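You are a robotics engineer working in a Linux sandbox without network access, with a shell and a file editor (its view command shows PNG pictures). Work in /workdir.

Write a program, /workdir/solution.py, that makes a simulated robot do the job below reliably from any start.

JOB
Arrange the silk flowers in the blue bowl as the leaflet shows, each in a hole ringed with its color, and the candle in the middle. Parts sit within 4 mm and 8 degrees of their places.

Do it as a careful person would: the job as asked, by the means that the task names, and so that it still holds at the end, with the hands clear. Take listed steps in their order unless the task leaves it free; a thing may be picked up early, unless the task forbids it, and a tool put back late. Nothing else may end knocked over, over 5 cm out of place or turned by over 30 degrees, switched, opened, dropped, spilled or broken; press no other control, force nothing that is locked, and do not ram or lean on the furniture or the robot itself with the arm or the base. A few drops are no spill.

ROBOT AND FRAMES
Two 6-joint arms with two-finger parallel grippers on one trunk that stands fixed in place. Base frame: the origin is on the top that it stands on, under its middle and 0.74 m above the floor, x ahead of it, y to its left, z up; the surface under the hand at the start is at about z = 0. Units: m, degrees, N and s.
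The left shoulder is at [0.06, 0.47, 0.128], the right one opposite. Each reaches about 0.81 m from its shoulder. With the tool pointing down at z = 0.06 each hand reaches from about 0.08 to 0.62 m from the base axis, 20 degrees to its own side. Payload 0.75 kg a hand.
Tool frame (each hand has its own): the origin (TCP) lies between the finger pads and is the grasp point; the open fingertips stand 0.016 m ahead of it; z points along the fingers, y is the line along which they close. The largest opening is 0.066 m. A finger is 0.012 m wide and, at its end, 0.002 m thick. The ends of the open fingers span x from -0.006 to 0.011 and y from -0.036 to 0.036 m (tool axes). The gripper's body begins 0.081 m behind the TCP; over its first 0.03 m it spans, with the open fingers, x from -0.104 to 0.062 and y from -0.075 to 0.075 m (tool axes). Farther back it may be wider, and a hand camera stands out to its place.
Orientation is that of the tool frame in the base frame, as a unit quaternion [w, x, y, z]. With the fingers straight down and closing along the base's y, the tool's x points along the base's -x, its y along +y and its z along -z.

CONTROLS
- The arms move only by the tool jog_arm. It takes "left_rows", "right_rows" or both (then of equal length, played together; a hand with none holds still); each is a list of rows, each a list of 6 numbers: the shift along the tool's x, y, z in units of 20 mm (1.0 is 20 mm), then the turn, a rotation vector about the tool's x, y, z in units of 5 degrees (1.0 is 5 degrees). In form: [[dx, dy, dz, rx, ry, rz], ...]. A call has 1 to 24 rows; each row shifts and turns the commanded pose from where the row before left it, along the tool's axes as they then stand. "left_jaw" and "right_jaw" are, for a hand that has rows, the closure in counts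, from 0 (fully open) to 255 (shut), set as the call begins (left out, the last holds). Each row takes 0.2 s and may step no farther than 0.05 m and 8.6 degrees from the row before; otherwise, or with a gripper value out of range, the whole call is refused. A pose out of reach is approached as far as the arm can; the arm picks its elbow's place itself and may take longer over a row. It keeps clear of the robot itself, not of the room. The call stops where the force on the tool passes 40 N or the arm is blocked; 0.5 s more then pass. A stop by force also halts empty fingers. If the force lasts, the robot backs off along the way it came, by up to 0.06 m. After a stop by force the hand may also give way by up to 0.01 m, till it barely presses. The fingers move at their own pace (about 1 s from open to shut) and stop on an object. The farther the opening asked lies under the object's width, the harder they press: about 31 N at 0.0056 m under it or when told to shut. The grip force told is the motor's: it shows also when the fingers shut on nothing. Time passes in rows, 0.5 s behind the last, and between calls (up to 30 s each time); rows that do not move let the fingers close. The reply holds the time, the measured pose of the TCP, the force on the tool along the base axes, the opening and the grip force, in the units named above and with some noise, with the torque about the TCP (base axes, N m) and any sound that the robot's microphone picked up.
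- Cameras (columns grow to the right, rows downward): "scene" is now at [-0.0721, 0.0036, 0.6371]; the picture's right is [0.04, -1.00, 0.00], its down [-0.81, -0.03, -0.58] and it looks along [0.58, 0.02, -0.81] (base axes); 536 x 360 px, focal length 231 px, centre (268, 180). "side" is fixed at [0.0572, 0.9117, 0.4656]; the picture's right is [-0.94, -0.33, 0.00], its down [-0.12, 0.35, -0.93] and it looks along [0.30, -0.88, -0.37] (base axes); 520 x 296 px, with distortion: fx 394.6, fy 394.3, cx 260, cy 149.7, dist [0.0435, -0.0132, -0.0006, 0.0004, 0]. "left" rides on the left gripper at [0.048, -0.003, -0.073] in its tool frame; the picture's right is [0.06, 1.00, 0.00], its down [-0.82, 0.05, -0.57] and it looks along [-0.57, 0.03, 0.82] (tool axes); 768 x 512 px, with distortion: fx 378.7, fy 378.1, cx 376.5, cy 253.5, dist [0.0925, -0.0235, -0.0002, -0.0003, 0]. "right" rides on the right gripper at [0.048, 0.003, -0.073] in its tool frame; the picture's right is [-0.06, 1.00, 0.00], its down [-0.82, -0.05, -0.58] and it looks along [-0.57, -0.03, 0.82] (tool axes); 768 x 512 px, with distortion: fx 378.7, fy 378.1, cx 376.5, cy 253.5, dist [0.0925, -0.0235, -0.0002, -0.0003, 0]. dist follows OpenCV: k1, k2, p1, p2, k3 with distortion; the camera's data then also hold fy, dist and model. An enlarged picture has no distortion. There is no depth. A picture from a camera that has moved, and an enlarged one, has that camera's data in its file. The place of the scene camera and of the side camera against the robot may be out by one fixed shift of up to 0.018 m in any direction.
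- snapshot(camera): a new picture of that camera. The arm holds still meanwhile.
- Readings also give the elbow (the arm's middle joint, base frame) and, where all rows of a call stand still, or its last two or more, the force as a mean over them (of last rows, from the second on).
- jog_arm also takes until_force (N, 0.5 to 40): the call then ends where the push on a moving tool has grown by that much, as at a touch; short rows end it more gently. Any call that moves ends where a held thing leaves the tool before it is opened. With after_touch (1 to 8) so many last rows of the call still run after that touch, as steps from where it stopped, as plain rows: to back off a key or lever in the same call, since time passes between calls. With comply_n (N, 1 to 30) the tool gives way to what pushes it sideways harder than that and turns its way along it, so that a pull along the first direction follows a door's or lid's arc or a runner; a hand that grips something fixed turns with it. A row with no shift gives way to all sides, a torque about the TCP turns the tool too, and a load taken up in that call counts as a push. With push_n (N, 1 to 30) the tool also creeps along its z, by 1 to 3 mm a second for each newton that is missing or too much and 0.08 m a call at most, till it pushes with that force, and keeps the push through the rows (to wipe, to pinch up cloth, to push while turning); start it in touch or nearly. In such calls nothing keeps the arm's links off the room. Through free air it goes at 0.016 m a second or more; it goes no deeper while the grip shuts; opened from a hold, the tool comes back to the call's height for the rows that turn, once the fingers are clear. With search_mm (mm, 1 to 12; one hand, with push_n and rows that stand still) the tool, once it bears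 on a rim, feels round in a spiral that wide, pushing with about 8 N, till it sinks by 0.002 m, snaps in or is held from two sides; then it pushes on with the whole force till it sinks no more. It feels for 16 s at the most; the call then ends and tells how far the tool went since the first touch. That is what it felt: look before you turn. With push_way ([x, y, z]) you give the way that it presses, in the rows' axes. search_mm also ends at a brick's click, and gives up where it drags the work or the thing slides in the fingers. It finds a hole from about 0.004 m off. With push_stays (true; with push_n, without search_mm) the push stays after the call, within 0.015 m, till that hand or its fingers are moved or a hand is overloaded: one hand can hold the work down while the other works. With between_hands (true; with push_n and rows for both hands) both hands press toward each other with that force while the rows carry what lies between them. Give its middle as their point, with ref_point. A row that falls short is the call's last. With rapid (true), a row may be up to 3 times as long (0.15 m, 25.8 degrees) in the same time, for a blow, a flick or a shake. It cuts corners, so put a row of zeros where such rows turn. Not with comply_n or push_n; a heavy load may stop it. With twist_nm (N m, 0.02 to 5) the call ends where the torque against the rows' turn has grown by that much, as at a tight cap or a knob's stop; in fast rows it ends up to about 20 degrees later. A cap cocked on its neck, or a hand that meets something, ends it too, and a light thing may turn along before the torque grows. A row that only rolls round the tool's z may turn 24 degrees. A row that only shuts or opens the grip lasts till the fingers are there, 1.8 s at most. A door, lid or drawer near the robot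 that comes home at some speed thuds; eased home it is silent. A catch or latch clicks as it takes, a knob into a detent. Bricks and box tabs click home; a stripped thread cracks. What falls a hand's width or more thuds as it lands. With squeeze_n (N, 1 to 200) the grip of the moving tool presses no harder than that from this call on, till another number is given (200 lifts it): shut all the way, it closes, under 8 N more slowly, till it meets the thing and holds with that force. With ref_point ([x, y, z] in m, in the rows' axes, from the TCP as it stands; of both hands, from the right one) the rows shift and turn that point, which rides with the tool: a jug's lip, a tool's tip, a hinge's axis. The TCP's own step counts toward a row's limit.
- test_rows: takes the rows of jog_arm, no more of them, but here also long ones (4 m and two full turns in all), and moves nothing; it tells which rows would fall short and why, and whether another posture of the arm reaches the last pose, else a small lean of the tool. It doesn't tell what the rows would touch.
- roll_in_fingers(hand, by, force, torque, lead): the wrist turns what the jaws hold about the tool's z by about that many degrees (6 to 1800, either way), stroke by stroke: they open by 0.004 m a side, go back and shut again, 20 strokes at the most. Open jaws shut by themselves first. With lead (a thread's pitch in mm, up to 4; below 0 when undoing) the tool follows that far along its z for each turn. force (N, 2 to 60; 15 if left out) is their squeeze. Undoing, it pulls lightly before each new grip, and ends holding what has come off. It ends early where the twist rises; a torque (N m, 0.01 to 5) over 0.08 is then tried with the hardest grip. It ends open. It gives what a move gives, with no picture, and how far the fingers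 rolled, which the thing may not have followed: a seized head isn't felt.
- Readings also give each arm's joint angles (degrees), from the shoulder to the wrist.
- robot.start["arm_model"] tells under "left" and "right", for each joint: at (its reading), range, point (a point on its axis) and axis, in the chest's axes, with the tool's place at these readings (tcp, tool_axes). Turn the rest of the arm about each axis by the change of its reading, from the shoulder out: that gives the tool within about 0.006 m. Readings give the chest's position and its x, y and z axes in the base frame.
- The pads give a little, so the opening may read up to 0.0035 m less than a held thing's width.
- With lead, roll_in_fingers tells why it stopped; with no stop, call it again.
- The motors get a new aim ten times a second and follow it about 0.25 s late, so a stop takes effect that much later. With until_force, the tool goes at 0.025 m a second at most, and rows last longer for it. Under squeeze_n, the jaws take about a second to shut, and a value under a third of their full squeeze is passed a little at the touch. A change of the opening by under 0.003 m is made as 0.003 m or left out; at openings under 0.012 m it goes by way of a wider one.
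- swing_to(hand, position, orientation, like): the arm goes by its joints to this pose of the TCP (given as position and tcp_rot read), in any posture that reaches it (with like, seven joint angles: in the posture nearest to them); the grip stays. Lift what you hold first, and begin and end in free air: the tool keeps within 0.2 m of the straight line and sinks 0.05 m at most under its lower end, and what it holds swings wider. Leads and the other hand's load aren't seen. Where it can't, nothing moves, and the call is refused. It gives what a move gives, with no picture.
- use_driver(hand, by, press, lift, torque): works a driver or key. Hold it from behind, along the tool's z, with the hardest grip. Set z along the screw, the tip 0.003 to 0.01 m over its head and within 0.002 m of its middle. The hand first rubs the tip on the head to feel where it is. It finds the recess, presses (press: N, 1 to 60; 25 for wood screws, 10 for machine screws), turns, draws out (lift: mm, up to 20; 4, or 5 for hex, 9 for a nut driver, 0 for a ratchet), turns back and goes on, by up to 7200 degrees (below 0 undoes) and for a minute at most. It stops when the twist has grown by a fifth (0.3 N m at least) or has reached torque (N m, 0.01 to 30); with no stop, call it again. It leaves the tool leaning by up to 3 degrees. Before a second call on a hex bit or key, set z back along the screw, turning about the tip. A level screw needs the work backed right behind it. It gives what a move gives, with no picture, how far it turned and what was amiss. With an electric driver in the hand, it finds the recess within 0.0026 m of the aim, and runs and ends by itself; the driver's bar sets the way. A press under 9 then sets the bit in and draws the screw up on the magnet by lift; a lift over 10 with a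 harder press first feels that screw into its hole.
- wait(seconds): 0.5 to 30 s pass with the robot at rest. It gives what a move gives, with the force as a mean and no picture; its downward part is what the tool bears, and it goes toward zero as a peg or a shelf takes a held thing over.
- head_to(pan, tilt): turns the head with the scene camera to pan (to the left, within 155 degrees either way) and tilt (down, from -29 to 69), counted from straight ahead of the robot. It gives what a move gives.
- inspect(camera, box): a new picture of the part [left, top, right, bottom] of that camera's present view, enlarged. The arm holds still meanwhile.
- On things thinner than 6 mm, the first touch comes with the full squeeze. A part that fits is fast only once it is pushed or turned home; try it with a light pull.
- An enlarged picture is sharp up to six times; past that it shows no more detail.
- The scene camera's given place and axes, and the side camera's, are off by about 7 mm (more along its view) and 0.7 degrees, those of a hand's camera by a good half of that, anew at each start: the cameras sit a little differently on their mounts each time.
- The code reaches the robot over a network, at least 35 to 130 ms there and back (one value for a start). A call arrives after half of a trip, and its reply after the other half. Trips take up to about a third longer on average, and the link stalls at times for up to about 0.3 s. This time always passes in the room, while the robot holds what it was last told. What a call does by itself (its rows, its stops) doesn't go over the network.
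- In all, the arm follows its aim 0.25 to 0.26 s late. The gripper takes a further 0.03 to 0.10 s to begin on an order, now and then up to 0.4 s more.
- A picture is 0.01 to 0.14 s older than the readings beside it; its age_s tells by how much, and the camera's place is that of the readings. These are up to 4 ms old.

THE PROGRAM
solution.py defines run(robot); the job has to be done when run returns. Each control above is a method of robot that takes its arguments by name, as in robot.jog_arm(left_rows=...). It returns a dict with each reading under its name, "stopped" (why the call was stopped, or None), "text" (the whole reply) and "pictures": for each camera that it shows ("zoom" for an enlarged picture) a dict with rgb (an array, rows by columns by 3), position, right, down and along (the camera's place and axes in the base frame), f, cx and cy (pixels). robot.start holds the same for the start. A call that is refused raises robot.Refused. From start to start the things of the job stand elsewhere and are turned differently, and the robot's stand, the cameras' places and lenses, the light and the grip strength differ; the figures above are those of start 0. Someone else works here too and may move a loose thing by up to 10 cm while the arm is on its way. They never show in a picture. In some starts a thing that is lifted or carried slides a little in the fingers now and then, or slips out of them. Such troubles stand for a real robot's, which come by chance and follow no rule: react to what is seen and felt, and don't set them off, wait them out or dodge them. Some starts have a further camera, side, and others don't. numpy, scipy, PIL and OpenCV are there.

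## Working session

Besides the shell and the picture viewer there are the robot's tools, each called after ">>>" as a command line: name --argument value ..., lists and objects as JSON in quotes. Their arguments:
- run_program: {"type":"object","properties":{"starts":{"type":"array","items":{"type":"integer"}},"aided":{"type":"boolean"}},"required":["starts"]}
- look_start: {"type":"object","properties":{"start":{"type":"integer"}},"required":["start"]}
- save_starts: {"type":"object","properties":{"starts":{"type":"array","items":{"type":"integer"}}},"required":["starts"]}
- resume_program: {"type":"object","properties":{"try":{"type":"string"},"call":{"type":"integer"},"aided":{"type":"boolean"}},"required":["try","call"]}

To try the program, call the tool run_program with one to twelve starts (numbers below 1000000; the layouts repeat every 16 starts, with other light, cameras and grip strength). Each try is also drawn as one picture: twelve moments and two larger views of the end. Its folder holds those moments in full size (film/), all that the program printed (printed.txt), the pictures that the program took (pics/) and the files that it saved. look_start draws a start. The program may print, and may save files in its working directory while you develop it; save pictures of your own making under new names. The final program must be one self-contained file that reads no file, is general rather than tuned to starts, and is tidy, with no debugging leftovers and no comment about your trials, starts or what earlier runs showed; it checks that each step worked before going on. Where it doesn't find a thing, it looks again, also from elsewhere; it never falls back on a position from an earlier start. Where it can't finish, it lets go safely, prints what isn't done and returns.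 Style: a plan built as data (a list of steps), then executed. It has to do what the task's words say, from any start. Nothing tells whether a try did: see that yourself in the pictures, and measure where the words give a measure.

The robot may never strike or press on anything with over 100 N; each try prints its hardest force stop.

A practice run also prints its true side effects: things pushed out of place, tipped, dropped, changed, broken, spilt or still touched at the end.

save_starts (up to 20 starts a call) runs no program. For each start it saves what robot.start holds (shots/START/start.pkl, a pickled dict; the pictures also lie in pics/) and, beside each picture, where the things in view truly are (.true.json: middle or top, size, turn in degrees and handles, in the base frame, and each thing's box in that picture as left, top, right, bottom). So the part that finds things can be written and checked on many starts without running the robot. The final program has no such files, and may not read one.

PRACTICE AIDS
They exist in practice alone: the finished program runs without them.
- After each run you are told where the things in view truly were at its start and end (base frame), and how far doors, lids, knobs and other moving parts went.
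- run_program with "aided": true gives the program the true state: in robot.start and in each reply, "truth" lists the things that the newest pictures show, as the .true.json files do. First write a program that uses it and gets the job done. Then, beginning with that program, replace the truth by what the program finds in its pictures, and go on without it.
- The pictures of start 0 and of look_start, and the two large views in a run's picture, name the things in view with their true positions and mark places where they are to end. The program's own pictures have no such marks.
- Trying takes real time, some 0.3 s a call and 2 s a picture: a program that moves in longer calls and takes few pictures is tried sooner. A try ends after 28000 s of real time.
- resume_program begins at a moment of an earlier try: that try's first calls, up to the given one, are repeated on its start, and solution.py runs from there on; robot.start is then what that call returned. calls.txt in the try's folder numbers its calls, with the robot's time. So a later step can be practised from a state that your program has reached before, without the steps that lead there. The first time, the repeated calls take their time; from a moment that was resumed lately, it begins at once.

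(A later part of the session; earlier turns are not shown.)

```bash
cd /workdir/dev; ls; wc -l s*.py; cat s1_base.py
```

```text
build.py
col1.py
ed.py
exp_appr.py
exp_hyst.py
feas.py
lint.py
load.py
old
pics.py
s1_base.py
s2_sight.py
s3_find.py
s4_cell.py
s5_plan.py
s6_job.py
s9_dev.py
sheet.py
show.sh
tbowl.py
tdiag.py
thold.py
tplan.py
tprobe.py
tprobe2.py
tsticks.py
   626 s1_base.py
   257 s2_sight.py
   268 s3_find.py
   312 s4_cell.py
   231 s5_plan.py
   333 s6_job.py
    45 s9_dev.py
     8 sheet.py
  2080 total
"""Builds the silk flower centerpiece: frog into the bowl, nine flowers into the frog, then the candle.

The arms and cameras are first calibrated on the frog's coloured rings.  Every flower is then found
in the pictures, taken by its head, measured in the hand and pushed into its hole along the hole's axis.
"""
from contextlib import suppress
from copy import copy
from dataclasses import dataclass, field, replace
from functools import cached_property

import cv2
import numpy as np
from scipy.ndimage import maximum_filter
from scipy.optimize import least_squares, linear_sum_assignment
from scipy.sparse.csgraph import dijkstra
from scipy.spatial.transform import Rotation

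cv2.setNumThreads(1)
UP = np.array([0.0, 0.0, 1.0])
FAR = 3.0
TABLE_LOW, TABLE_HIGH = np.array([-0.04, -0.66]), np.array([0.76, 0.68])
RNG = np.random.default_rng(0)


class Setback(Exception):
    """A step went wrong in a way that a new look and a new try may mend."""


# ---------------------------------------------------------------- the parts

@dataclass(frozen=True)
class Kind:
    """A stick-shaped part. Lengths run along its axis from the end that goes into the frog."""
    name: str
    length: float
    stem_radius: float
    bare: float          # the stem has no leaves up to here
    head: float          # middle of the head, where the part is held
    head_radius: float
    head_half: float     # half of the head's length
    grip_width: float    # opening that is read when the head is held
    lying_slope: float   # rise of the axis, in degrees, when the part lies on the table
    stem_colour: str
    head_colour: str


MUM = Kind("white chrysanthemum", 0.119, 0.00325, 0.045, 0.102, 0.022, 0.015, 0.036, 12, "green", "white")
ROSE = Kind("red rose", 0.120, 0.00325, 0.045, 0.103, 0.020, 0.016, 0.032, 11, "green", "red")
TULIP = Kind("yellow tulip", 0.179, 0.00325, 0.092, 0.158, 0.016, 0.021, 0.023, 5, "green", "yellow")
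CANDLE = Kind("candle", 0.190, 0.0095, 0.165, 0.165, 0.008, 0.020, 0.013, 0, "ivory", "ivory")
KINDS = (MUM, ROSE, TULIP, CANDLE)

FROG_RADIUS, FROG_HEIGHT, CUP_RADIUS, CUP_HEIGHT = 0.0555, 0.030, 0.0145, 0.024
RING_INNER, RING_OUTER = 0.0065, 0.0092
BOWL_RADIUS, BOWL_HEIGHT, BOWL_FLOOR = 0.083, 0.071, 0.047
SEATED_HEIGHT = BOWL_FLOOR + FROG_HEIGHT
HOLDER_LENGTHS, HOLDER_WIDTH, HOLDER_HEIGHT = (0.204, 0.272), 0.064, 0.035
LEAFLET_WIDTH, LEAFLET_HEIGHT, LEAFLET_LEAN = 0.42, 0.29, np.radians(24)


@dataclass(frozen=True)
class Hole:
    """A hole of the frog, in the frame of the frog's top."""
    kind: Kind
    bearing: float
    radius: float
    lean: float
    height: float = 0.0
    depth: float = 0.028

    def frame(self):
        """Frame at the mouth, with z pointing out of the hole."""
        turn = rot_z(np.radians(self.bearing))
        return pose(turn @ rot_y(np.radians(self.lean)), turn @ [self.radius, 0, self.height])


RINGED_HOLES = [Hole(kind, first + 120 * k, radius, lean)
                for kind, first, radius, lean in ((MUM, 0, 0.0445, 24), (ROSE, 60, 0.0445, 24), (TULIP, 30, 0.025, 12))
                for k in range(3)]
HOLES = RINGED_HOLES + [Hole(CANDLE, 0, 0, 0, CUP_HEIGHT, 0.026)]


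# ---------------------------------------------------------------- geometry (all of it works on stacks, too)

def rot_about(angle, i, j):
    angle = np.asarray(angle, float)
    out = np.zeros(angle.shape + (3, 3))
    out[..., 3 - i - j, 3 - i - j] = 1
    out[..., i, i] = out[..., j, j] = np.cos(angle)
    out[..., j, i] = np.sin(angle)
    out[..., i, j] = -out[..., j, i]
    return out


def rot_x(angle):
    return rot_about(angle, 1, 2)


def rot_y(angle):
    return rot_about(angle, 2, 0)


def rot_z(angle):
    return rot_about(angle, 0, 1)


def pose(rotation=np.eye(3), position=(0.0, 0.0, 0.0)):
    rotation, position = np.asarray(rotation, float), np.asarray(position, float)
    out = np.zeros(np.broadcast_shapes(rotation.shape[:-2], position.shape[:-1]) + (4, 4))
    out[..., :3, :3], out[..., :3, 3], out[..., 3, 3] = rotation, position, 1
    return out


def shift(x=0.0, y=0.0, z=0.0):
    return pose(position=np.stack(np.broadcast_arrays(x, y, z), -1))


def nudge(six):
    """Pose made of a shift and a rotation vector."""
    return pose(cv2.Rodrigues(np.array(six[3:], float))[0], six[:3])


def inverse(frame):
    back = np.swapaxes(frame[..., :3, :3], -1, -2)
    return pose(back, -(back @ frame[..., :3, 3:])[..., 0])


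def apply(frame, points):
    return np.asarray(points, float) @ np.swapaxes(frame[..., :3, :3], -1, -2) + frame[..., None, :3, 3]


def norm(vectors):
    return np.sqrt(np.sum(np.square(vectors), -1))


def unit(vectors):
    return np.asarray(vectors, float) / (norm(vectors)[..., None] + 1e-12)


def angle_between(a, b):
    return np.degrees(np.arccos(np.clip(np.sum(unit(a) * unit(b), -1), -1, 1)))


def direction(bearing, rise=0.0):
    bearing, rise = np.broadcast_arrays(bearing, rise)
    return np.stack([np.cos(rise) * np.cos(bearing), np.cos(rise) * np.sin(bearing), np.sin(rise)], -1)


def frame_along(position, z, x_hint=(0.01, 0.003, 1.0)):
    """Frame with the given z axis whose x axis is as near as can be to the hint."""
    z = unit(z)
    x = unit(x_hint - z * np.sum(z * x_hint, -1)[..., None])
    return pose(np.stack([x, np.cross(z, x), np.broadcast_to(z, x.shape)], -1), position)


def grid(*axes):
    """All combinations of the values on the axes, as one flat array for each axis."""
    return [a.ravel() for a in np.meshgrid(*axes, indexing="ij")]


def corners(middle, half):
    return np.asarray(middle) + np.stack(grid(*[(-1, 1)] * 3), -1) * half


def circle(middle, radius):
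    return middle + direction(np.arange(8) * np.pi / 4) * radius


# ---------------------------------------------------------------- solids and the model of the table

class Cylinder:
    def __init__(self, a, b, radius):
        a, b = np.asarray(a, float), np.asarray(b, float)
        self.middle, self.axis, self.half, self.radius = (a + b) / 2, unit(b - a), norm(b - a) / 2, radius
        self.reach = np.hypot(self.half, radius)

    def distance(self, points):
        offset = points - self.middle
        along = offset @ self.axis
        out = np.sqrt(np.maximum(np.einsum("ij,ij->i", offset, offset) - along * along, 0)) - self.radius
        over = np.abs(along) - self.half
        return np.minimum(np.maximum(out, over), 0) + np.hypot(np.maximum(out, 0), np.maximum(over, 0))

    def span(self, eye, rays):
        """Distances along the unit rays at which they go in and come out."""
        start = eye - self.middle
        along, way = start @ self.axis, rays @ self.axis + 1e-9
        a, b = 1 - way * way + 1e-8, np.sum(rays * start, -1) - along * way
        root = np.sqrt(np.maximum(b * b - a * (norm(start) ** 2 - along * along - self.radius ** 2), 0))
        cap = self.half / np.abs(way)
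        return np.maximum((-b - root) / a, -along / way - cap), np.minimum((-b + root) / a, -along / way + cap)


class Box:
    def __init__(self, frame, size):
        self.frame, self.half = frame, np.asarray(size) / 2
        self.middle, self.reach = frame[:3, 3], norm(self.half)

    def distance(self, points):
        out = np.abs((points - self.middle) @ self.frame[:3, :3]) - self.half
        return np.minimum(out.max(-1), 0) + norm(np.maximum(out, 0))

    def span(self, eye, rays):
        """Distances along the unit rays at which they go in and come out."""
        start, way = (eye - self.middle) @ self.frame[:3, :3], rays @ self.frame[:3, :3] + 1e-9
        side = self.half / np.abs(way)
        return (-start / way - side).max(-1), (-start / way + side).min(-1)


def upright(position, low, high, radius):
    return Cylinder([position[0], position[1], low], [position[0], position[1], high], radius)


def gaps(points, solids, limit=0.1):
    """Distance of each point from the nearest solid, up to the limit."""
    flat = points.reshape(-1, 3)
    out, square = np.full(len(flat), limit), np.einsum("ij,ij->i", flat, flat)
    for solid in solids:
        near = np.flatnonzero(square - 2 * flat @ solid.middle < (solid.reach + limit) ** 2 - solid.middle @ solid.middle)
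        if len(near):
            out[near] = np.minimum(out[near], solid.distance(flat[near]))
    return out.reshape(points.shape[:-1])


def ranges(eye, rays, solids):
    """How far each unit ray gets before it meets one of the solids."""
    out = np.full(rays.shape[:-1], FAR)
    for solid in solids:
        near, far = solid.span(eye, rays)
        out = np.where((near < far) & (far > 0), np.minimum(out, near), out)
    return out


@dataclass(eq=False)
class Stick:
    """A flower or the candle: its lower end and the direction from there to its head."""
    kind: Kind
    tip: np.ndarray
    axis: np.ndarray
    score: float = 0.0
    fit: np.ndarray = None    # how well its stem, its lower end and its head fit the pictures (0 to 1)

    @property
    def plausible(self):
        return self.fit[0] > 0.2 and self.fit[2] > 0.2

    def at(self, along):
        return self.tip + np.multiply.outer(along, self.axis)

    @property
    def head(self):
        return self.at(self.kind.head)

    def frame(self):
        return frame_along(self.tip, self.axis)

    def moved(self, frame):
        return replace(self, tip=apply(frame, [self.tip])[0], axis=frame[:3, :3] @ self.axis)

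    def solids(self):
        kind = self.kind
        neck = self.at(kind.head - kind.head_half)
        return [Cylinder(self.tip, neck, kind.stem_radius), Cylinder(neck, self.at(kind.length), kind.head_radius)]

    def balls(self):
        """Rows of x, y, z and radius."""
        kind = self.kind
        along = np.linspace(kind.stem_radius, kind.head - kind.head_half, 9)
        return np.vstack([np.c_[self.at(along), np.full(9, kind.stem_radius)], np.r_[self.head, kind.head_radius]])


def frog_solids(frog):
    top, axis = frog[:3, 3], frog[:3, 2]
    return [Cylinder(top - axis * FROG_HEIGHT, top, FROG_RADIUS), Cylinder(top, top + axis * CUP_HEIGHT, CUP_RADIUS)]


def seated(hole, frog):
    """The part of that hole as it stands when it is home."""
    mouth = frog @ hole.frame()
    return Stick(hole.kind, mouth[:3, 3] - mouth[:3, 2] * hole.depth, mouth[:3, 2])


@dataclass
class Table:
    """What is known of the things on the table."""
    bowl: np.ndarray = None      # x and y of its middle
    frog: np.ndarray = None      # frame of its top
    leaflet: np.ndarray = None   # frame at the middle of its lower edge, x pointing behind it
    holders: list = field(default_factory=list)
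    loose: list = field(default_factory=list)
    filled: list = field(default_factory=list)

    def bowl_solids(self):
        if self.bowl is None:
            return []
        return [upright(self.bowl, 0.045, BOWL_HEIGHT, BOWL_RADIUS), upright(self.bowl, 0, 0.045, 0.062)]

    def leaflet_solids(self):
        if self.leaflet is None:
            return []
        panel = self.leaflet @ pose(rot_y(LEAFLET_LEAN)) @ shift(0.02, 0, LEAFLET_HEIGHT / 2)
        return [Box(panel, (0.04, LEAFLET_WIDTH, LEAFLET_HEIGHT)),
                Box(self.leaflet @ shift(0.14, 0, 0.07), (0.14, LEAFLET_WIDTH, 0.14))]

    @property
    def frog_seated(self):
        return (self.frog is not None and abs(self.frog[2, 3] - SEATED_HEIGHT) < 0.01
                and angle_between(self.frog[:3, 2], UP) < 3.5 and norm(self.frog[:2, 3] - self.bowl) < 0.01)

    def placed(self):
        return [seated(hole, self.frog) for hole in self.filled]

    def empty(self, kind):
        return [hole for hole in HOLES if hole.kind is kind and hole not in self.filled]

    def fixed_solids(self):
        return self.holders + self.leaflet_solids() + self.bowl_solids() + ([] if self.frog is None else frog_solids(self.frog))

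    def loose_solids(self, without=None):
        return [solid for stick in self.loose if stick is not without for solid in stick.solids()]

    def built_solids(self):
        return self.fixed_solids() + [solid for stick in self.placed() for solid in stick.solids()]

    def solids(self):
        return self.built_solids() + self.loose_solids()


# ---------------------------------------------------------------- the arms

UPPER_ARM, UPPER_BEND, FOREARM, HAND = np.hypot(0.3, 0.06), np.arctan2(0.06, 0.3), 0.3, 0.1997
JOINT_LOW = np.radians([-60, -60, 28, -168, 14, -168])     # inside the real ranges and off the singular postures
JOINT_HIGH = np.radians([150, 66, 170, 168, 120, 168])
JOINT_COST = np.array([1.0, 1.0, 0.8, 0.4, 0.4, 0.3])
PARKED = np.radians([0, -35, 85, 0, 100, 0])
FULL_OPENING = 0.066
STILL = [0.0] * 6
FAST, BRISK, CAREFUL, SLOW, CREEP = 0.045, 0.015, 0.01, 0.006, 0.003    # the tool's way in one row
SLACK = np.radians([0.28, 0.62, 0.1, 0.1, 0.1, 0.2])     # friction makes a joint trail its command by at least this
RUN_UP = np.radians([1.2, 1.8, 1.6, 2.0, 1.6, 1.8])
PAD = np.array([0.002, 0.0, 0.003])    # where a held thing's axis should pass, in the tool frame

# Balls that cover a finger (x, y beyond the pad, z, radius) and the rest of the hand (x, y, z, radius).
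FINGER_BALLS = np.array([(x, y, z, r) for xs, y, z, r in (
    ((0.000, 0.006), 0.001, 0.014, 0.002), ((-0.002, 0.006), 0.003, 0.007, 0.003),
    ((-0.004, 0.007), 0.0045, 0.0, 0.004), ((-0.007, 0.007), 0.0075, -0.01, 0.006),
    ((-0.009, 0.009), 0.011, -0.022, 0.008), ((-0.012, 0.010), 0.015, -0.036, 0.011),
    ((-0.017, 0.017), 0.016, -0.051, 0.013), ((-0.009, 0.009), 0.016, -0.068, 0.013)) for x in xs])
BRACKET_BALLS = np.array([(-0.088, -0.008, -0.116, 0.023), (-0.088, 0.008, -0.116, 0.023), (-0.055, 0, -0.125, 0.024)])
BODY_BALLS = np.array([(x, y, -0.089, 0.018) for x in (-0.014, 0.01) for y in np.linspace(-0.065, 0.065, 6)]
                      + [(0.05, 0, -0.081, 0.015), (-0.01, 0, -0.12, 0.034), (-0.01, 0, -0.16, 0.038)])
ROBOT_SOLIDS = [Cylinder([0.02, 0, 0], [-0.06, 0, 0.3], 0.032), upright((0.02, 0), 0, 0.025, 0.052)] + [
    solid for y in (-0.47, 0.47) for solid in (upright((0.06, y), 0, 0.02, 0.11), upright((0.06, y), 0, 0.15, 0.075),
                                               Box(shift(-0.07, y, 0.04), (0.14, 0.12, 0.08)))]
KEEP_OUT = [Cylinder([-0.06, 0, 0.3], [-0.13, 0, 0.7], 0.07)] + [upright((0.06, y), 0, 0.095, 0.112) for y in (-0.47, 0.47)]
ROOM_LOW, ROOM_HIGH = np.array([-0.2, -0.76]), np.array([0.8, 0.78])


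def hand_balls(opening, load=None):
    finger = FINGER_BALLS + [0, opening / 2, 0, 0]
    return np.vstack([BRACKET_BALLS, BODY_BALLS, finger, finger * [1, -1, 1, 1]] + ([] if load is None else [load]))


def finger_solids(tool, opening):
    return [Box(tool @ shift(0.001, side * (opening + thick) / 2, (back + front) / 2), (wide, thick + 0.004, front - back))
            for side in (-1, 1) for back, front, wide, thick in
            ((0.003, 0.019, 0.024, 0.007), (-0.012, 0.003, 0.032, 0.014), (-0.07, -0.012, 0.05, 0.026))]


class Kinematics:
    def __init__(self, name):
        self.name = name
        self.sign = -1.0 if name == "left" else 1.0
        self.shoulder = np.array([0.06, -0.47 * self.sign, 0.128])

    def chain(self, q):
        """Tool pose, elbow and wrist."""
        waist = rot_z(self.sign * q[..., 0])
        elbow = self.shoulder + (waist @ rot_y(q[..., 1] + UPPER_BEND))[..., 2] * UPPER_ARM
        forearm = waist @ rot_y(q[..., 1] + q[..., 2])
        wrist = elbow + forearm[..., 2] * FOREARM
        tool = forearm @ rot_z(self.sign * q[..., 3]) @ rot_y(q[..., 4]) @ rot_z(self.sign * q[..., 5])
        return pose(tool, wrist + tool[..., 2] * HAND), elbow, wrist

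    def forward(self, q):
        return self.chain(q)[0]

    def backward(self, tool):
        """Joint angles with the elbow up and the wrist bent down. Out of reach, the elbow comes out straight."""
        wrist = tool[..., :3, 3] - tool[..., :3, 2] * HAND - self.shoulder
        waist = np.arctan2(wrist[..., 1], wrist[..., 0])
        bend = np.arccos(np.clip((norm(wrist) ** 2 - UPPER_ARM ** 2 - FOREARM ** 2) / (2 * UPPER_ARM * FOREARM), -1, 1))
        upper = (np.arctan2(norm(wrist[..., :2]), wrist[..., 2])
                 - np.arctan2(FOREARM * np.sin(bend), UPPER_ARM + FOREARM * np.cos(bend)))
        rest = np.swapaxes(rot_z(waist) @ rot_y(upper + bend), -1, -2) @ tool[..., :3, :3]
        return np.stack([self.sign * waist, upper - UPPER_BEND, bend + UPPER_BEND,
                         self.sign * np.arctan2(rest[..., 1, 2], rest[..., 0, 2]),
                         np.arccos(np.clip(rest[..., 2, 2], -1, 1)),
                         self.sign * np.arctan2(rest[..., 2, 1], -rest[..., 2, 0])], -1)

    def balls(self, q, hand):
        """Middles and radii of the balls that cover the hand and the arm."""
        tool, elbow, wrist = self.chain(q)
        links = [elbow + (wrist - elbow) * t for t in np.linspace(0, 1, 7)] + [(elbow * 3 + self.shoulder) / 4]
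        return (np.concatenate([apply(tool, hand[:, :3]), np.stack(links, -2)], -2),
                np.r_[hand[:, 3], 0.055, np.full(6, 0.038), 0.05])

    def solids(self, q, opening):
        tool, elbow, wrist = self.chain(q)
        return [Cylinder(self.shoulder, elbow, 0.06), Cylinder(elbow, wrist, 0.05), *finger_solids(tool, opening),
                Box(tool @ shift(-0.002, 0, -0.09), (0.05, 0.17, 0.05)), Box(tool @ shift(-0.02, 0, -0.15), (0.18, 0.08, 0.18))]

    def clearance(self, q, hand, solids, tip_weight=1):
        """Least gap between the arm in these postures and the solids, the room and the arm itself.

        The gap between the fingertips and the table counts tip_weight times.
        """
        middles, radii = self.balls(q, hand)
        gap = np.minimum(gaps(middles, solids), np.minimum(ROOM_HIGH - middles[..., :2], middles[..., :2] - ROOM_LOW).min(-1))
        gap = np.minimum(gap - radii, (middles[..., 2] - radii) * np.where(radii < 0.007, tip_weight, 1))
        wrist, elbow = middles[..., -2:-1, :], middles[..., -8:-7, :]
        bracket = middles[..., :len(BRACKET_BALLS), :]
        forearm = segment_distance(bracket, elbow, wrist) - BRACKET_BALLS[:, 3] - 0.01
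        upper_arm = segment_distance(middles[..., :len(hand), :], self.shoulder, elbow) - hand[:, 3] - 0.045
        return np.minimum(gap.min(-1), np.minimum(forearm.min(-1), upper_arm.min(-1)))


def segment_distance(points, a, b):
    along = np.clip(np.sum((points - a) * (b - a), -1) / np.sum((b - a) ** 2, -1), 0, 1)
    return norm(points - a - along[..., None] * (b - a))


def joint_room(q):
    """How far, in degrees, a posture is from its nearest joint limit."""
    return np.degrees(np.minimum(q - JOINT_LOW, JOINT_HIGH - q).min(-1))


def stroke_room(q):
    """The same for strokes (postures along the last but one axis); none if a joint would wrap round on the way."""
    return np.where(np.abs(np.diff(q, axis=-2)).max((-1, -2)) < 0.8, joint_room(q).min(-1), -1.0)


def effort(a, b):
    return norm((a - b) * JOINT_COST)


def find_path(arm, start, goal, hand, solids, margin):
    """Postures from start to goal between which straight joint moves keep the margin, or None."""
    ends = np.array([start, goal])
    room = np.minimum(arm.clearance(ends, hand, solids) - 0.002, margin)

    def free(a, b):
        q = np.linspace(a, b, int(effort(a, b) / 0.025) + 2)
        needed = np.minimum(margin, np.minimum(room[0] + 0.04 * effort(q, start), room[1] + 0.04 * effort(q, goal)))
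        return np.all(arm.clearance(q, hand, solids) >= needed)

    if free(start, goal):
        return [goal]
    tools = arm.forward(ends)
    ways_out = [step for d in (0.05, 0.1, 0.17) for step in (shift(z=d) @ tools, tools @ shift(z=-d))]
    for count in (25, 60):
        aside = [shift(*RNG.normal((0, 0, 0.07), 0.05)) @ tools for _ in range(count // 3)]
        between = start + (goal - start) * RNG.uniform(0, 1, (count, 1))
        between += RNG.normal([0, -0.3, -0.1, 0, 0, 0], [0.2, 0.25, 0.3, 0.3, 0.3, 0.3], (count, 6))
        nodes = np.vstack([*arm.backward(np.array(ways_out + aside)), ends - [0, 0.4, 0, 0, 0, 0], between, PARKED])
        nodes = np.clip(nodes, JOINT_LOW, JOINT_HIGH)
        nodes = np.vstack([ends, nodes[arm.clearance(nodes, hand, solids) > margin]])
        cost = effort(nodes[:, None], nodes) + 0.15
        checked = set()
        for _ in range(8 * count):
            before = dijkstra(cost, indices=1, return_predecessors=True)[1]
            if before[0] < 0:
                break
            path = [0]
            while path[-1] != 1:
                path.append(before[path[-1]])
            for edge in zip(path, path[1:]):
                if edge not in checked and not free(*nodes[list(edge)]):
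                    cost[edge] = cost[edge[::-1]] = 0
                    break
                checked.add(edge)
            else:
                return list(nodes[path[1:]])
    return None


class Arm(Kinematics):
    """Drives one arm. Postures are true ones: what the motors read plus the calibrated offsets."""

    def __init__(self, robot, name):
        super().__init__(name)
        self.robot = robot
        self.offset = np.zeros(6)    # true minus read joint angles
        self.heading = np.zeros(6)   # which way each joint went last
        self.lag = np.zeros(6)       # how far the joints trail beyond their slack, from sag and friction
        self.jaw = None
        self.load = None             # balls that cover what the hand holds
        self.astray = True           # the pose that the robot aims at is only roughly known
        self.take(robot.start)
        self.command = self.read_pose

    def take(self, reply):
        w, x, y, z = reply[self.name + "_tcp_rot"]
        self.read_pose = pose(Rotation.from_quat([x, y, z, w]).as_matrix(), reply[self.name + "_position"])
        self.joints = list(reply[self.name + "_joint angles"])
        self.opening = reply[self.name + "_gripper_width"]
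        self.force = np.array(reply[self.name + "_force"])

    @property
    def q(self):
        return self.backward(self.read_pose) + self.offset

    @property
    def tool(self):
        return self.forward(self.q)

    def hand(self):
        return hand_balls(self.opening, self.load)

    def take_bearings(self):
        """Commands the present pose outright, so that the rows that follow start from a known one."""
        here = self.read_pose
        x, y, z, w = Rotation.from_matrix(here[:3, :3]).as_quat().tolist()
        with suppress(self.robot.Refused):
            self.take(self.robot.swing_to(hand=self.name, position=here[:3, 3].tolist(), orientation=[w, x, y, z], like=self.joints))
            self.command, self.heading, self.lag, self.astray = here, np.zeros(6), np.zeros(6), False
            log('   bearings', self.name, ((self.read_pose - here)[:3, 3] * 1000).round(1))  #DEV

    def row_to(self, target):
        step = inverse(self.command) @ target
        self.command = target
        return np.r_[step[:3, 3] / 0.02, Rotation.from_matrix(step[:3, :3]).as_rotvec(degrees=True) / 5].tolist()

    def send(self, rows, **options):
        """Plays the rows; tells why they were stopped, if they were."""
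        for first in range(0, len(rows), 24):
            reply = self.robot.jog_arm(**{self.name + "_rows": rows[first:first + 24]}, **options)
            self.take(reply)
            self.astray |= "out of reach" in reply["text"]
            if reply["stopped"]:
                self.command, self.heading, self.lag, self.jaw = self.read_pose, np.zeros(6), np.zeros(6), None
                return reply["stopped"]
        return None

    def rows_through(self, postures, step, rests=0):
        """Rows for straight joint moves through the postures, in which the tool goes at most one step.

        Where a joint turns back, a row of its own first takes up the slack.
        """
        rows, last = [], self.backward(self.command)
        for q in postures:
            q = q - self.offset + self.lag
            way = q + SLACK * self.heading - last
            heading = np.where(np.abs(way) > SLACK, np.sign(way), self.heading)
            if np.any(heading[:2] != self.heading[:2]) and step < FAST:
                last = last + SLACK * (heading - self.heading)
                rows.append(self.row_to(self.forward(last)))
            self.heading, q = heading, q + SLACK * heading
            tools = self.forward(np.linspace(last, q, 13))
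            moves = inverse(tools[:-1]) @ tools[1:]
            turn = np.degrees(Rotation.from_matrix(moves[:, :3, :3]).magnitude().max())
            count = int(12 * max(norm(moves[:, :3, 3]).max() / step, turn / min(8.0, step * 300))) + 1
            rows += [self.row_to(tool) for tool in self.forward(np.linspace(last, q, count + 1)[1:])] + [STILL] * rests
            last = q
        return rows

    def play(self, rows):
        stopped = self.send(rows + [STILL])
        if stopped:
            raise Setback(f"the {self.name} arm was stopped on its way ({stopped})")

    def move(self, postures, step, rests=0):
        self.play(self.rows_through(postures, step, rests))

    def learn(self, wanted, gain=1.0):
        """Adds what the arm fell short of the wanted posture to all further commands."""
        self.lag = np.clip(self.lag + gain * (wanted - self.q), -0.09, 0.09)

    def approach(self, start, goal, onward, solids):
        """Goes from start to goal in ever shorter moves, each of which makes up for what the last fell short.

        Where there is room, every joint takes a run-up longer than its friction's dead band, the way that it has to go onward.
        """
        longest = goal - np.sign(onward - goal) * np.maximum(np.abs(goal - start), RUN_UP)
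        run_ups = np.linspace(longest, start, 5)
        room = self.clearance(run_ups, self.hand(), solids)
        run_up, borne = run_ups[np.argmax(room >= min(room[-1], 0.006))], self.force[2]
        for gains in ((1.0, 0.7, 0.5), (0.6, 0.5, 0.4), (0.6, 0.5, 0.4)):
            rows = self.rows_through([run_up], BRISK, rests=1)
            for left, gain in zip((0.3, 0.14, 0.0), gains):
                wanted = goal + left * (run_up - goal)
                self.play(rows + self.rows_through([wanted], SLOW))
                if self.force[2] - borne > 12:
                    raise Setback(f"something is in the way of the {self.name} hand")
                self.learn(wanted, gain)
                rows = []
                log('   approach', ((self.tool - self.forward(wanted))[:3, 3] * 1000).round(1), np.degrees(self.q - wanted).round(2), 'lag', np.degrees(self.lag).round(2), 'way', np.degrees(goal - run_up).round(1), self.force[2] - borne)  #DEV
            if norm((self.tool - self.forward(goal))[:3, 3]) < 0.0035:
                return
        raise Setback(f"the {self.name} hand does not get to where it should")

    def advance(self, tool, way, distances, firmness):
        """Shifts the tool from that pose down along the way, by each distance in turn, and steers against drift.

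        It has met something where it hardly gets on, and the millimetres that it trails by and the newtons
        that bear it up add up to the firmness. Tells how far it got, and whether it met something.
        """
        def reached():
            return (self.tool - tool)[:3, 3] @ way

        borne = self.force[2]
        for distance in distances:
            before, wanted = reached(), self.backward(shift(*way * distance) @ tool)
            self.move([wanted], CREEP)
            log('   advance', round(distance * 1000), (((self.tool - tool)[:3, 3] - way * distance) @ frame_along(way, way)[:3, :3] * 1000).round(1), self.force, np.degrees(self.q - wanted).round(1), round(self.force[2] - borne, 1))  #DEV
            trail, push = distance - reached(), self.force[2] - borne
            if (trail > reached() - before or push > 10) and 1000 * trail + push > firmness:
                return reached(), True
            self.learn(wanted, 0.5 if push < 3 else 0.0)
        return reached(), False

    def grip(self, opening):
        jaw = int(np.clip(round(255 * (1 - opening / FULL_OPENING)), 0, 255))
        if jaw != self.jaw:
            self.jaw = jaw
            self.send([STILL] * 6, **{self.name + "_jaw": jaw})
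```

```bash
cd /workdir/dev; cat s6_job.py; cat s9_dev.py
```

```text
# ---------------------------------------------------------------- the steps of the job

TRIES = 6
CUP_WIDTH = 0.0274    # opening that is read when the frog is held by its cup
EMPTY = 0.002         # fingers that are shut further than this hold nothing
FROG_BALLS = np.vstack([np.c_[circle(-0.015 * UP, 0.04), np.full(8, 0.02)], (0, 0, -0.012, 0.02)])
DESCENT = np.array([0.03, 0.024, 0.018, 0.011, 0.004, -0.002, -0.007, -0.012, -0.017])    # heights over a resting place
ENTRY = np.array([-0.004, 0.0, 0.004, 0.008, 0.012, 0.017])                             # depths under a hole's mouth
HOMING = np.array([-0.006, -0.002, 0.001, 0.004, 0.007, 0.01, 0.013])                  # depths past its bottom
AIMS = 0.003 * np.vstack([np.zeros((2, 3)), direction(np.radians([0, 180, 90, 270]))])    # round a hole that is missed


class Job(Planner):
    def __init__(self, robot):
        super().__init__(robot)
        self.put_back = None    # sets down what is held
        self.way_back = None    # the arm that is in a tight place, and the postures that take it out
        self.whim = 0.0         # after a setback, choices are shaken up by this much

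    def carry_out(self, step):
        """Tries the step, looking anew after each setback. Tells whether it was done."""
        for attempt in range(TRIES):
            self.whim = 0.15 * attempt
            try:
                log('STEP', step.name, attempt)  #DEV
                if attempt:
                    self.look_again()
                step.action(self, *step.arguments)
                return True
            except (Setback, self.robot.Refused, ValueError, IndexError) as trouble:
                log_trouble(trouble)  #DEV
                print(f"{step.name}: {trouble}")
        return False

    # ------------------------------------------------------------ moves that all parts share

    def leave(self):
        if self.way_back:
            (arm, postures), self.way_back = self.way_back, None
            arm.send(arm.rows_through(postures, CAREFUL))

    def reach_over(self, arm, tool, opening):
        """Brings the open hand before the pose in which it will close."""
        arm.grip(opening)
        self.travel(arm, arm.backward(tool @ shift(z=-BACK_OFF[-1] - 0.01)))

    def close_on(self, arm, tool, width, name):
        postures = arm.backward(backed(tool, [0.05, 0.028, 0.0]))
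        self.way_back = arm, postures[:1]
        arm.approach(*postures, self.obstacles(arm))
        arm.move(postures[2:], SLOW)
        log('  at grasp', ((inverse(tool) @ arm.tool)[:3, 3] * 1000).round(1), arm.force)  #DEV
        opening = arm.opening
        arm.grip(0)
        log('  grip', arm.opening, width)  #DEV
        if abs(arm.opening - width) > 0.003 + 0.25 * width:
            arm.grip(opening)
            raise Setback(f"the fingers did not close on the {name}")
        self.way_back = None

    def let_go(self, arm, opening):
        arm.grip(opening)
        arm.load = self.put_back = None
        self.way_back = arm, arm.backward(backed(arm.tool, BACK_OFF[1:]))
        self.leave()

    def lower_and_let_go(self, arm, tool, radius):
        self.travel(arm, arm.backward(shift(z=0.11) @ tool))
        arm.advance(tool, -UP, -np.r_[0.09, 0.07, 0.055, 0.04, DESCENT[:-2]], firmness=12)
        self.let_go(arm, min(FULL_OPENING, 2 * radius + 0.016))

    def clear_hands(self):
        """Sets down what is still held, and parks the open hands."""
        self.leave()
        for arm in self.arms:
            if arm.load is not None:
                arm.send([STILL] * 5)
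                if arm.opening > EMPTY:
                    self.put_back()
                arm.load = None
        for arm in self.arms:
            self.park(arm)
            arm.grip(FULL_OPENING)

    def look_again(self):
        self.clear_hands()
        self.look_over()
        if self.table.frog_seated:
            self.review_holes()
        self.survey(4 if self.table.frog_seated else 0, (40, 90))

    # ------------------------------------------------------------ getting ready

    def get_ready(self):
        for arm in self.arms:
            arm.grip(FULL_OPENING)
            arm.take_bearings()
            arm.move([PARKED], FAST)
        self.look_over()
        self.survey(0)

    def calibrate_first(self):
        self.calibrate_on_frog(6)
        self.look_over()
        self.survey(0)

    def calibrate_again(self):
        self.seat_frog()
        self.calibrate_on_frog(5)
        self.look_over()
        self.survey(4)

    # ------------------------------------------------------------ the frog

    def frog_by_hand(self, arm, guess, reach):
        """The frog as the arm's own camera finds it from where it is."""
        frog, agreeing = fit_frog([sight_rings(self.hand_view(arm), guess, reach, 14)], guess, LOOSE_SPREAD / (1, 1, 7, 5, 5, 1))
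        log('  frog by hand', agreeing, ((frog - guess)[:3, 3] * 1000).round(1), angle_between(frog[:3, 2], UP).round(1))  #DEV
        if agreeing < 3:
            raise Setback("the frog is not where it should be")
        return frog

    def find_seat(self, arm):
        """Where the middle of the frog's top belongs."""
        table = self.table
        if norm(table.frog[:2, 3] - table.bowl) < BOWL_RADIUS:
            return np.r_[table.bowl, SEATED_HEIGHT]
        views = self.two_views(arm, circle(np.r_[table.bowl, BOWL_HEIGHT], 0.06), (0.2, 0.28), (60, 90))
        recess, clarity = fit_recess(views, table.bowl)
        log('  recess', recess, clarity)  #DEV
        if clarity < 0.6:
            raise Setback("the bowl's recess is not to be seen")
        table.bowl = recess[:2]
        return recess + UP * (SEATED_HEIGHT - BOWL_HEIGHT)

    def take_frog(self, arm, grasp):
        """Lifts the frog by its cup, and gives its frame in the tool's."""
        table = self.table
        self.reach_over(arm, table.frog @ grasp, 0.05)
        frog = self.frog_by_hand(arm, table.frog, 0.015)
        self.close_on(arm, frog @ grasp, CUP_WIDTH, "frog")
        held = inverse(arm.tool) @ frog
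        table.frog, arm.load = None, np.c_[apply(held, FROG_BALLS[:, :3]), FROG_BALLS[:, 3]]
        self.put_back = lambda: self.lower_and_let_go(arm, self.plan_frog_aside(arm, held), CUP_RADIUS)
        arm.move(arm.backward(shifted(arm.tool, [0.04 * UP, 0.09 * UP])), CAREFUL)
        return held

    def check_bowl(self, arm, held):
        """Makes sure that the bowl is still under the held frog."""
        bowl = shift(*self.table.bowl)
        view = self.head_view(corners(bowl[:3, 3] + 0.05 * UP, (0.1, 0.1, 0.03)), frog_solids(arm.tool @ held))
        found, most = BOWL_OUTLINE.evidence([view], bowl, 0.009)
        log('  bowl under frog', found, most)  #DEV
        if found < 0.3 * most:
            self.park(arm)
            self.overview = self.head.snapshot(self.robot_blockers(self.head))
            self.find_empty_bowl()
            raise Setback("the bowl has been moved")

    def seat_frog(self):
        table = self.table
        if table.frog_seated:
            return
        arm, grasp, turn = self.plan_frog()
        seat = pose(rot_z(turn), self.find_seat(arm))
        held = self.take_frog(arm, grasp)

        def postures(*heights):
            return arm.backward(shifted(seat @ inverse(held), np.outer(heights, UP)))

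        self.travel(arm, postures(0.085)[0])
        self.check_bowl(arm, held)
        self.way_back = arm, postures(0.085)
        for _ in range(4):
            before, held = held, inverse(arm.tool) @ self.frog_by_hand(arm, arm.tool @ held, 0.01)
            if arm.tool[2, 3] < (seat @ inverse(held))[2, 3] + 0.05 and norm((held - before)[:2, 3]) < 0.001:
                break
            arm.approach(*postures(0.07, 0.036, 0.012), self.obstacles(arm))
        reached, met = arm.advance(seat @ inverse(held), -UP, -DESCENT, firmness=16)
        log('  frog down', ((arm.tool @ held - seat)[:3, 3] * 1000).round(1), met, arm.force)  #DEV
        if reached < -0.007 or not met:
            raise Setback("the frog does not come to rest in the bowl")
        table.frog = seat
        self.let_go(arm, 0.05)
        table.frog = self.frog_by_hand(arm, seat, 0.008)
        if not table.frog_seated:
            raise Setback("the frog does not sit flat in the bowl")

    # ------------------------------------------------------------ the flowers and the candle

    def next_errand(self, kind):
        """Chooses a part, looks at it from near by and plans for it as it is then found."""
        sticks = [stick for stick in self.table.loose if stick.kind is kind]
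        if not sticks:
            raise Setback(f"no loose {kind.name} is in sight")
        errand = self.plan_errand(sticks, self.whim)
        for _ in range(3):
            arm = errand.arm
            arm.grip(FULL_OPENING)
            errand = self.plan_errand([self.look_closely(arm, errand.stick)], self.whim, errand)
            if errand.arm is arm:
                break
        return errand

    def carry(self, arm, held, radius):
        arm.load = held.balls()
        self.put_back = lambda: self.lay_down(arm, held, radius)

    def take(self, errand):
        arm, hold, stick, table = errand.arm, errand.hold, errand.stick, self.table
        log('  errand', arm.name, 'lean', hold.lean, 'at', hold.at, 'hole', errand.hole and errand.hole.bearing, stick.head)  #DEV
        others = table.built_solids() + table.loose_solids(without=stick)
        self.reach_over(arm, errand.tool, best_opening(errand.tool, hold.radius, others))
        if self.missing(stick, *self.quick_looks(arm, stick)):
            raise Setback(f"the {stick.kind.name} has been moved")
        self.close_on(arm, errand.tool, hold.width, stick.kind.name)
        table.loose.remove(stick)
        self.carry(arm, hold.held(), hold.radius)
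        arm.move(arm.backward(shifted(errand.tool, way_out(stick, others))), CAREFUL)
        if arm.opening < EMPTY:
            raise Setback(f"the {stick.kind.name} did not stay in the fingers")

    def lay_down(self, arm, held, radius):
        tool = self.plan_lay_down(arm, held, radius)
        self.lower_and_let_go(arm, tool, radius)
        self.table.loose.append(held.moved(tool))

    def push_in(self, arm, held, hole, tool, aim):
        """Tries the part in the hole, aiming that far aside. Tells whether it went home; if not, it is taken out again."""
        mouth = self.table.frog @ hole.frame()
        axis, tool = mouth[:3, 2], shift(*mouth[:3, :3] @ aim) @ tool
        over, near, level, inside = arm.backward(shifted(tool, np.outer([OVER_MOUTH, 0.009, 0.0, -0.01], axis)))
        self.travel(arm, over)
        self.way_back = arm, [over]
        arm.approach(over, near, inside, self.obstacles(arm))
        log_hover(self, arm, held, hole)  #DEV
        self.way_back = arm, [level, over]
        depth, met = arm.advance(tool, -axis, ENTRY, firmness=12)
        if not met:
            depth, met = arm.advance(tool, -axis, hole.depth + HOMING, firmness=6.5)
        log('  pushed', round(depth * 1000, 1), met, arm.force, arm.opening)  #DEV
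        if met and depth > hole.depth - 0.008:
            return True
        self.leave()
        return False

    def insert(self, errand):
        arm, hold, table, held = errand.arm, errand.hold, self.table, errand.hold.held()
        put = self.plan_put(arm, held, hold.radius, errand.hole)
        for aim in AIMS:
            held = self.measure_held(arm, hold, held, arm.backward(put.tool))
            self.carry(arm, held, hold.radius)
            if not self.track_frog():
                log('  LOST FROG')  #DEV
                self.look_over()
                continue
            hole, put = max(((hole, self.plan_put(arm, held, hold.radius, hole)) for hole in table.empty(held.kind)),
                            key=lambda pair: pair[1].score + 2 * (pair[0] is errand.hole))
            if np.isinf(put.score):
                raise Setback(f"the {held.kind.name} can't go into a hole as it is held")
            if self.push_in(arm, held, hole, put.tool, aim):
                opening = best_opening(arm.tool, hold.radius, table.solids())
                table.filled.append(hole)
                self.let_go(arm, opening)
                return hole
        raise Setback(f"the {held.kind.name} does not go into its hole")

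    def check_seated(self, arm, hole):
        stick = seated(hole, self.table.frog)
        if self.missing(stick, *self.quick_looks(arm, stick), lambda: self.two_views(arm, circle(stick.head, 0.02), (0.2, 0.3), (20, 60))):
            if self.track_frog():
                self.table.filled.remove(hole)
            raise Setback(f"the {hole.kind.name} does not stand in its hole")

    def set_parts(self, kind, count):
        """Sets parts of that kind until so many stand in the frog."""
        moves = 0
        while sum(hole.kind is kind for hole in self.table.filled) < count:
            errand = self.next_errand(kind)
            self.take(errand)
            if errand.hole:
                hole = self.insert(errand)
                log_seated(self, errand.arm, hole)  #DEV
                self.check_seated(errand.arm, hole)
                continue
            self.put_back()
            moves += 1
            if moves > 3:
                raise Setback(f"the {kind.name} can't be brought to where it can go into a hole")

    def finish(self):
        """Checks all parts, sets again any that has come out, and takes the hands away."""
        for kind in KINDS:
            self.set_parts(kind, sum(hole.kind is kind for hole in HOLES))
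        self.clear_hands()
        if not self.track_frog():
            raise Setback("the bowl has been moved")
        self.review_holes()
        self.clear_hands()
        if len(self.table.filled) < len(HOLES):
            raise Setback("a part has come out of its hole")


@dataclass(frozen=True)
class Step:
    name: str
    action: callable
    arguments: tuple = ()


PLAN = [
    Step("look over the table", Job.get_ready),
    Step("calibrate on the frog", Job.calibrate_first),
    Step("put the frog into the bowl", Job.seat_frog),
    Step("calibrate on the frog in the bowl and find the flowers", Job.calibrate_again),
    *[Step(f"set {kind.name} {number}", Job.set_parts, (kind, number)) for kind in (MUM, ROSE, TULIP) for number in (1, 2, 3)],
    Step("set the candle", Job.set_parts, (CANDLE, 1)),
    Step("check the centerpiece and take the hands away", Job.finish),
]


def run(robot):
    job = Job(robot)
    watch(job)  #DEV
    for number, step in enumerate(PLAN):
        if not job.carry_out(step):
            with suppress(Setback, robot.Refused):
                job.clear_hands()
            print("Not done:", "; ".join(step.name for step in PLAN[number:]))
            return
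    print("The centerpiece is done.")


import pickle, time, builtins
np.set_printoptions(precision=4, suppress=True, linewidth=200)
LOG = open('dev.txt', 'w')
STATE = dict(calls=0, truth=[], t=0, pics=0, zooms=0)
def log(*a): builtins.print(f"[{STATE['calls']}|{STATE['calls'] + STATE['zooms']}|{STATE['t']:.0f}s]", *a, file=LOG, flush=True)
def watch(job):
    robot = job.robot
    class Spy:
        def __getattr__(self, name):
            f = getattr(robot, name)
            if name in ('start', 'Refused'): return f
            def g(**k):
                STATE['calls'] += 1
                STATE['zooms'] += name == 'inspect'
                r = f(**k)
                STATE['t'] = r.get('time_s', STATE['t'])
                if r.get('pictures'): STATE['pics'] += 1
                if r.get('truth') and r.get('pictures'): STATE['truth'] = r['truth']
                if r.get('stopped'): log('STOPPED', r['stopped'])
                for line in r['text'].split('\n'):
                    if 'out of reach' in line: log('SHORT', line[:200])
                    if 'sound' in line or 'heard' in line: log('SOUND', line[:150])
                return r
            return g
    spy = Spy()
    for x in [job, job.head, *job.arms, *job.cameras.values()]: x.robot = spy
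def true_of(stick):
    c = stick.at(stick.kind.length / 2)
    ts = [t for t in STATE['truth'] if stick.kind.name.split()[-1] in t['name']]
    if not ts: return None
    t = min(ts, key=lambda t: norm(t['centre'] - c))
    return t, (c - t['centre']) * 1000, np.degrees(np.arccos(stick.axis[2])) - t['tilt']
def log_sticks(job, tag, sticks):
    for s in sticks:
        t = true_of(s)
        log('  ', tag, s.kind.name.split()[-1][:5], 'mid', s.at(s.kind.length / 2).round(3), 'axis', s.axis.round(2), 'fit', s.fit.round(2), 'score', round(s.score), *(('ERR', t[1].round(1), 'dtilt', round(t[2], 1)) if t and tag != 'survey' else ()))
def log_hover(job, arm, held, hole):
    pass
def log_seated(job, arm, hole):
    log('   seated', hole.kind.name, hole.bearing, 'frog', job.table.frog[:3, 3])
def log_trouble(t):
    import traceback
    log('SETBACK', repr(t), '' if isinstance(t, Setback) else traceback.format_exc())
```

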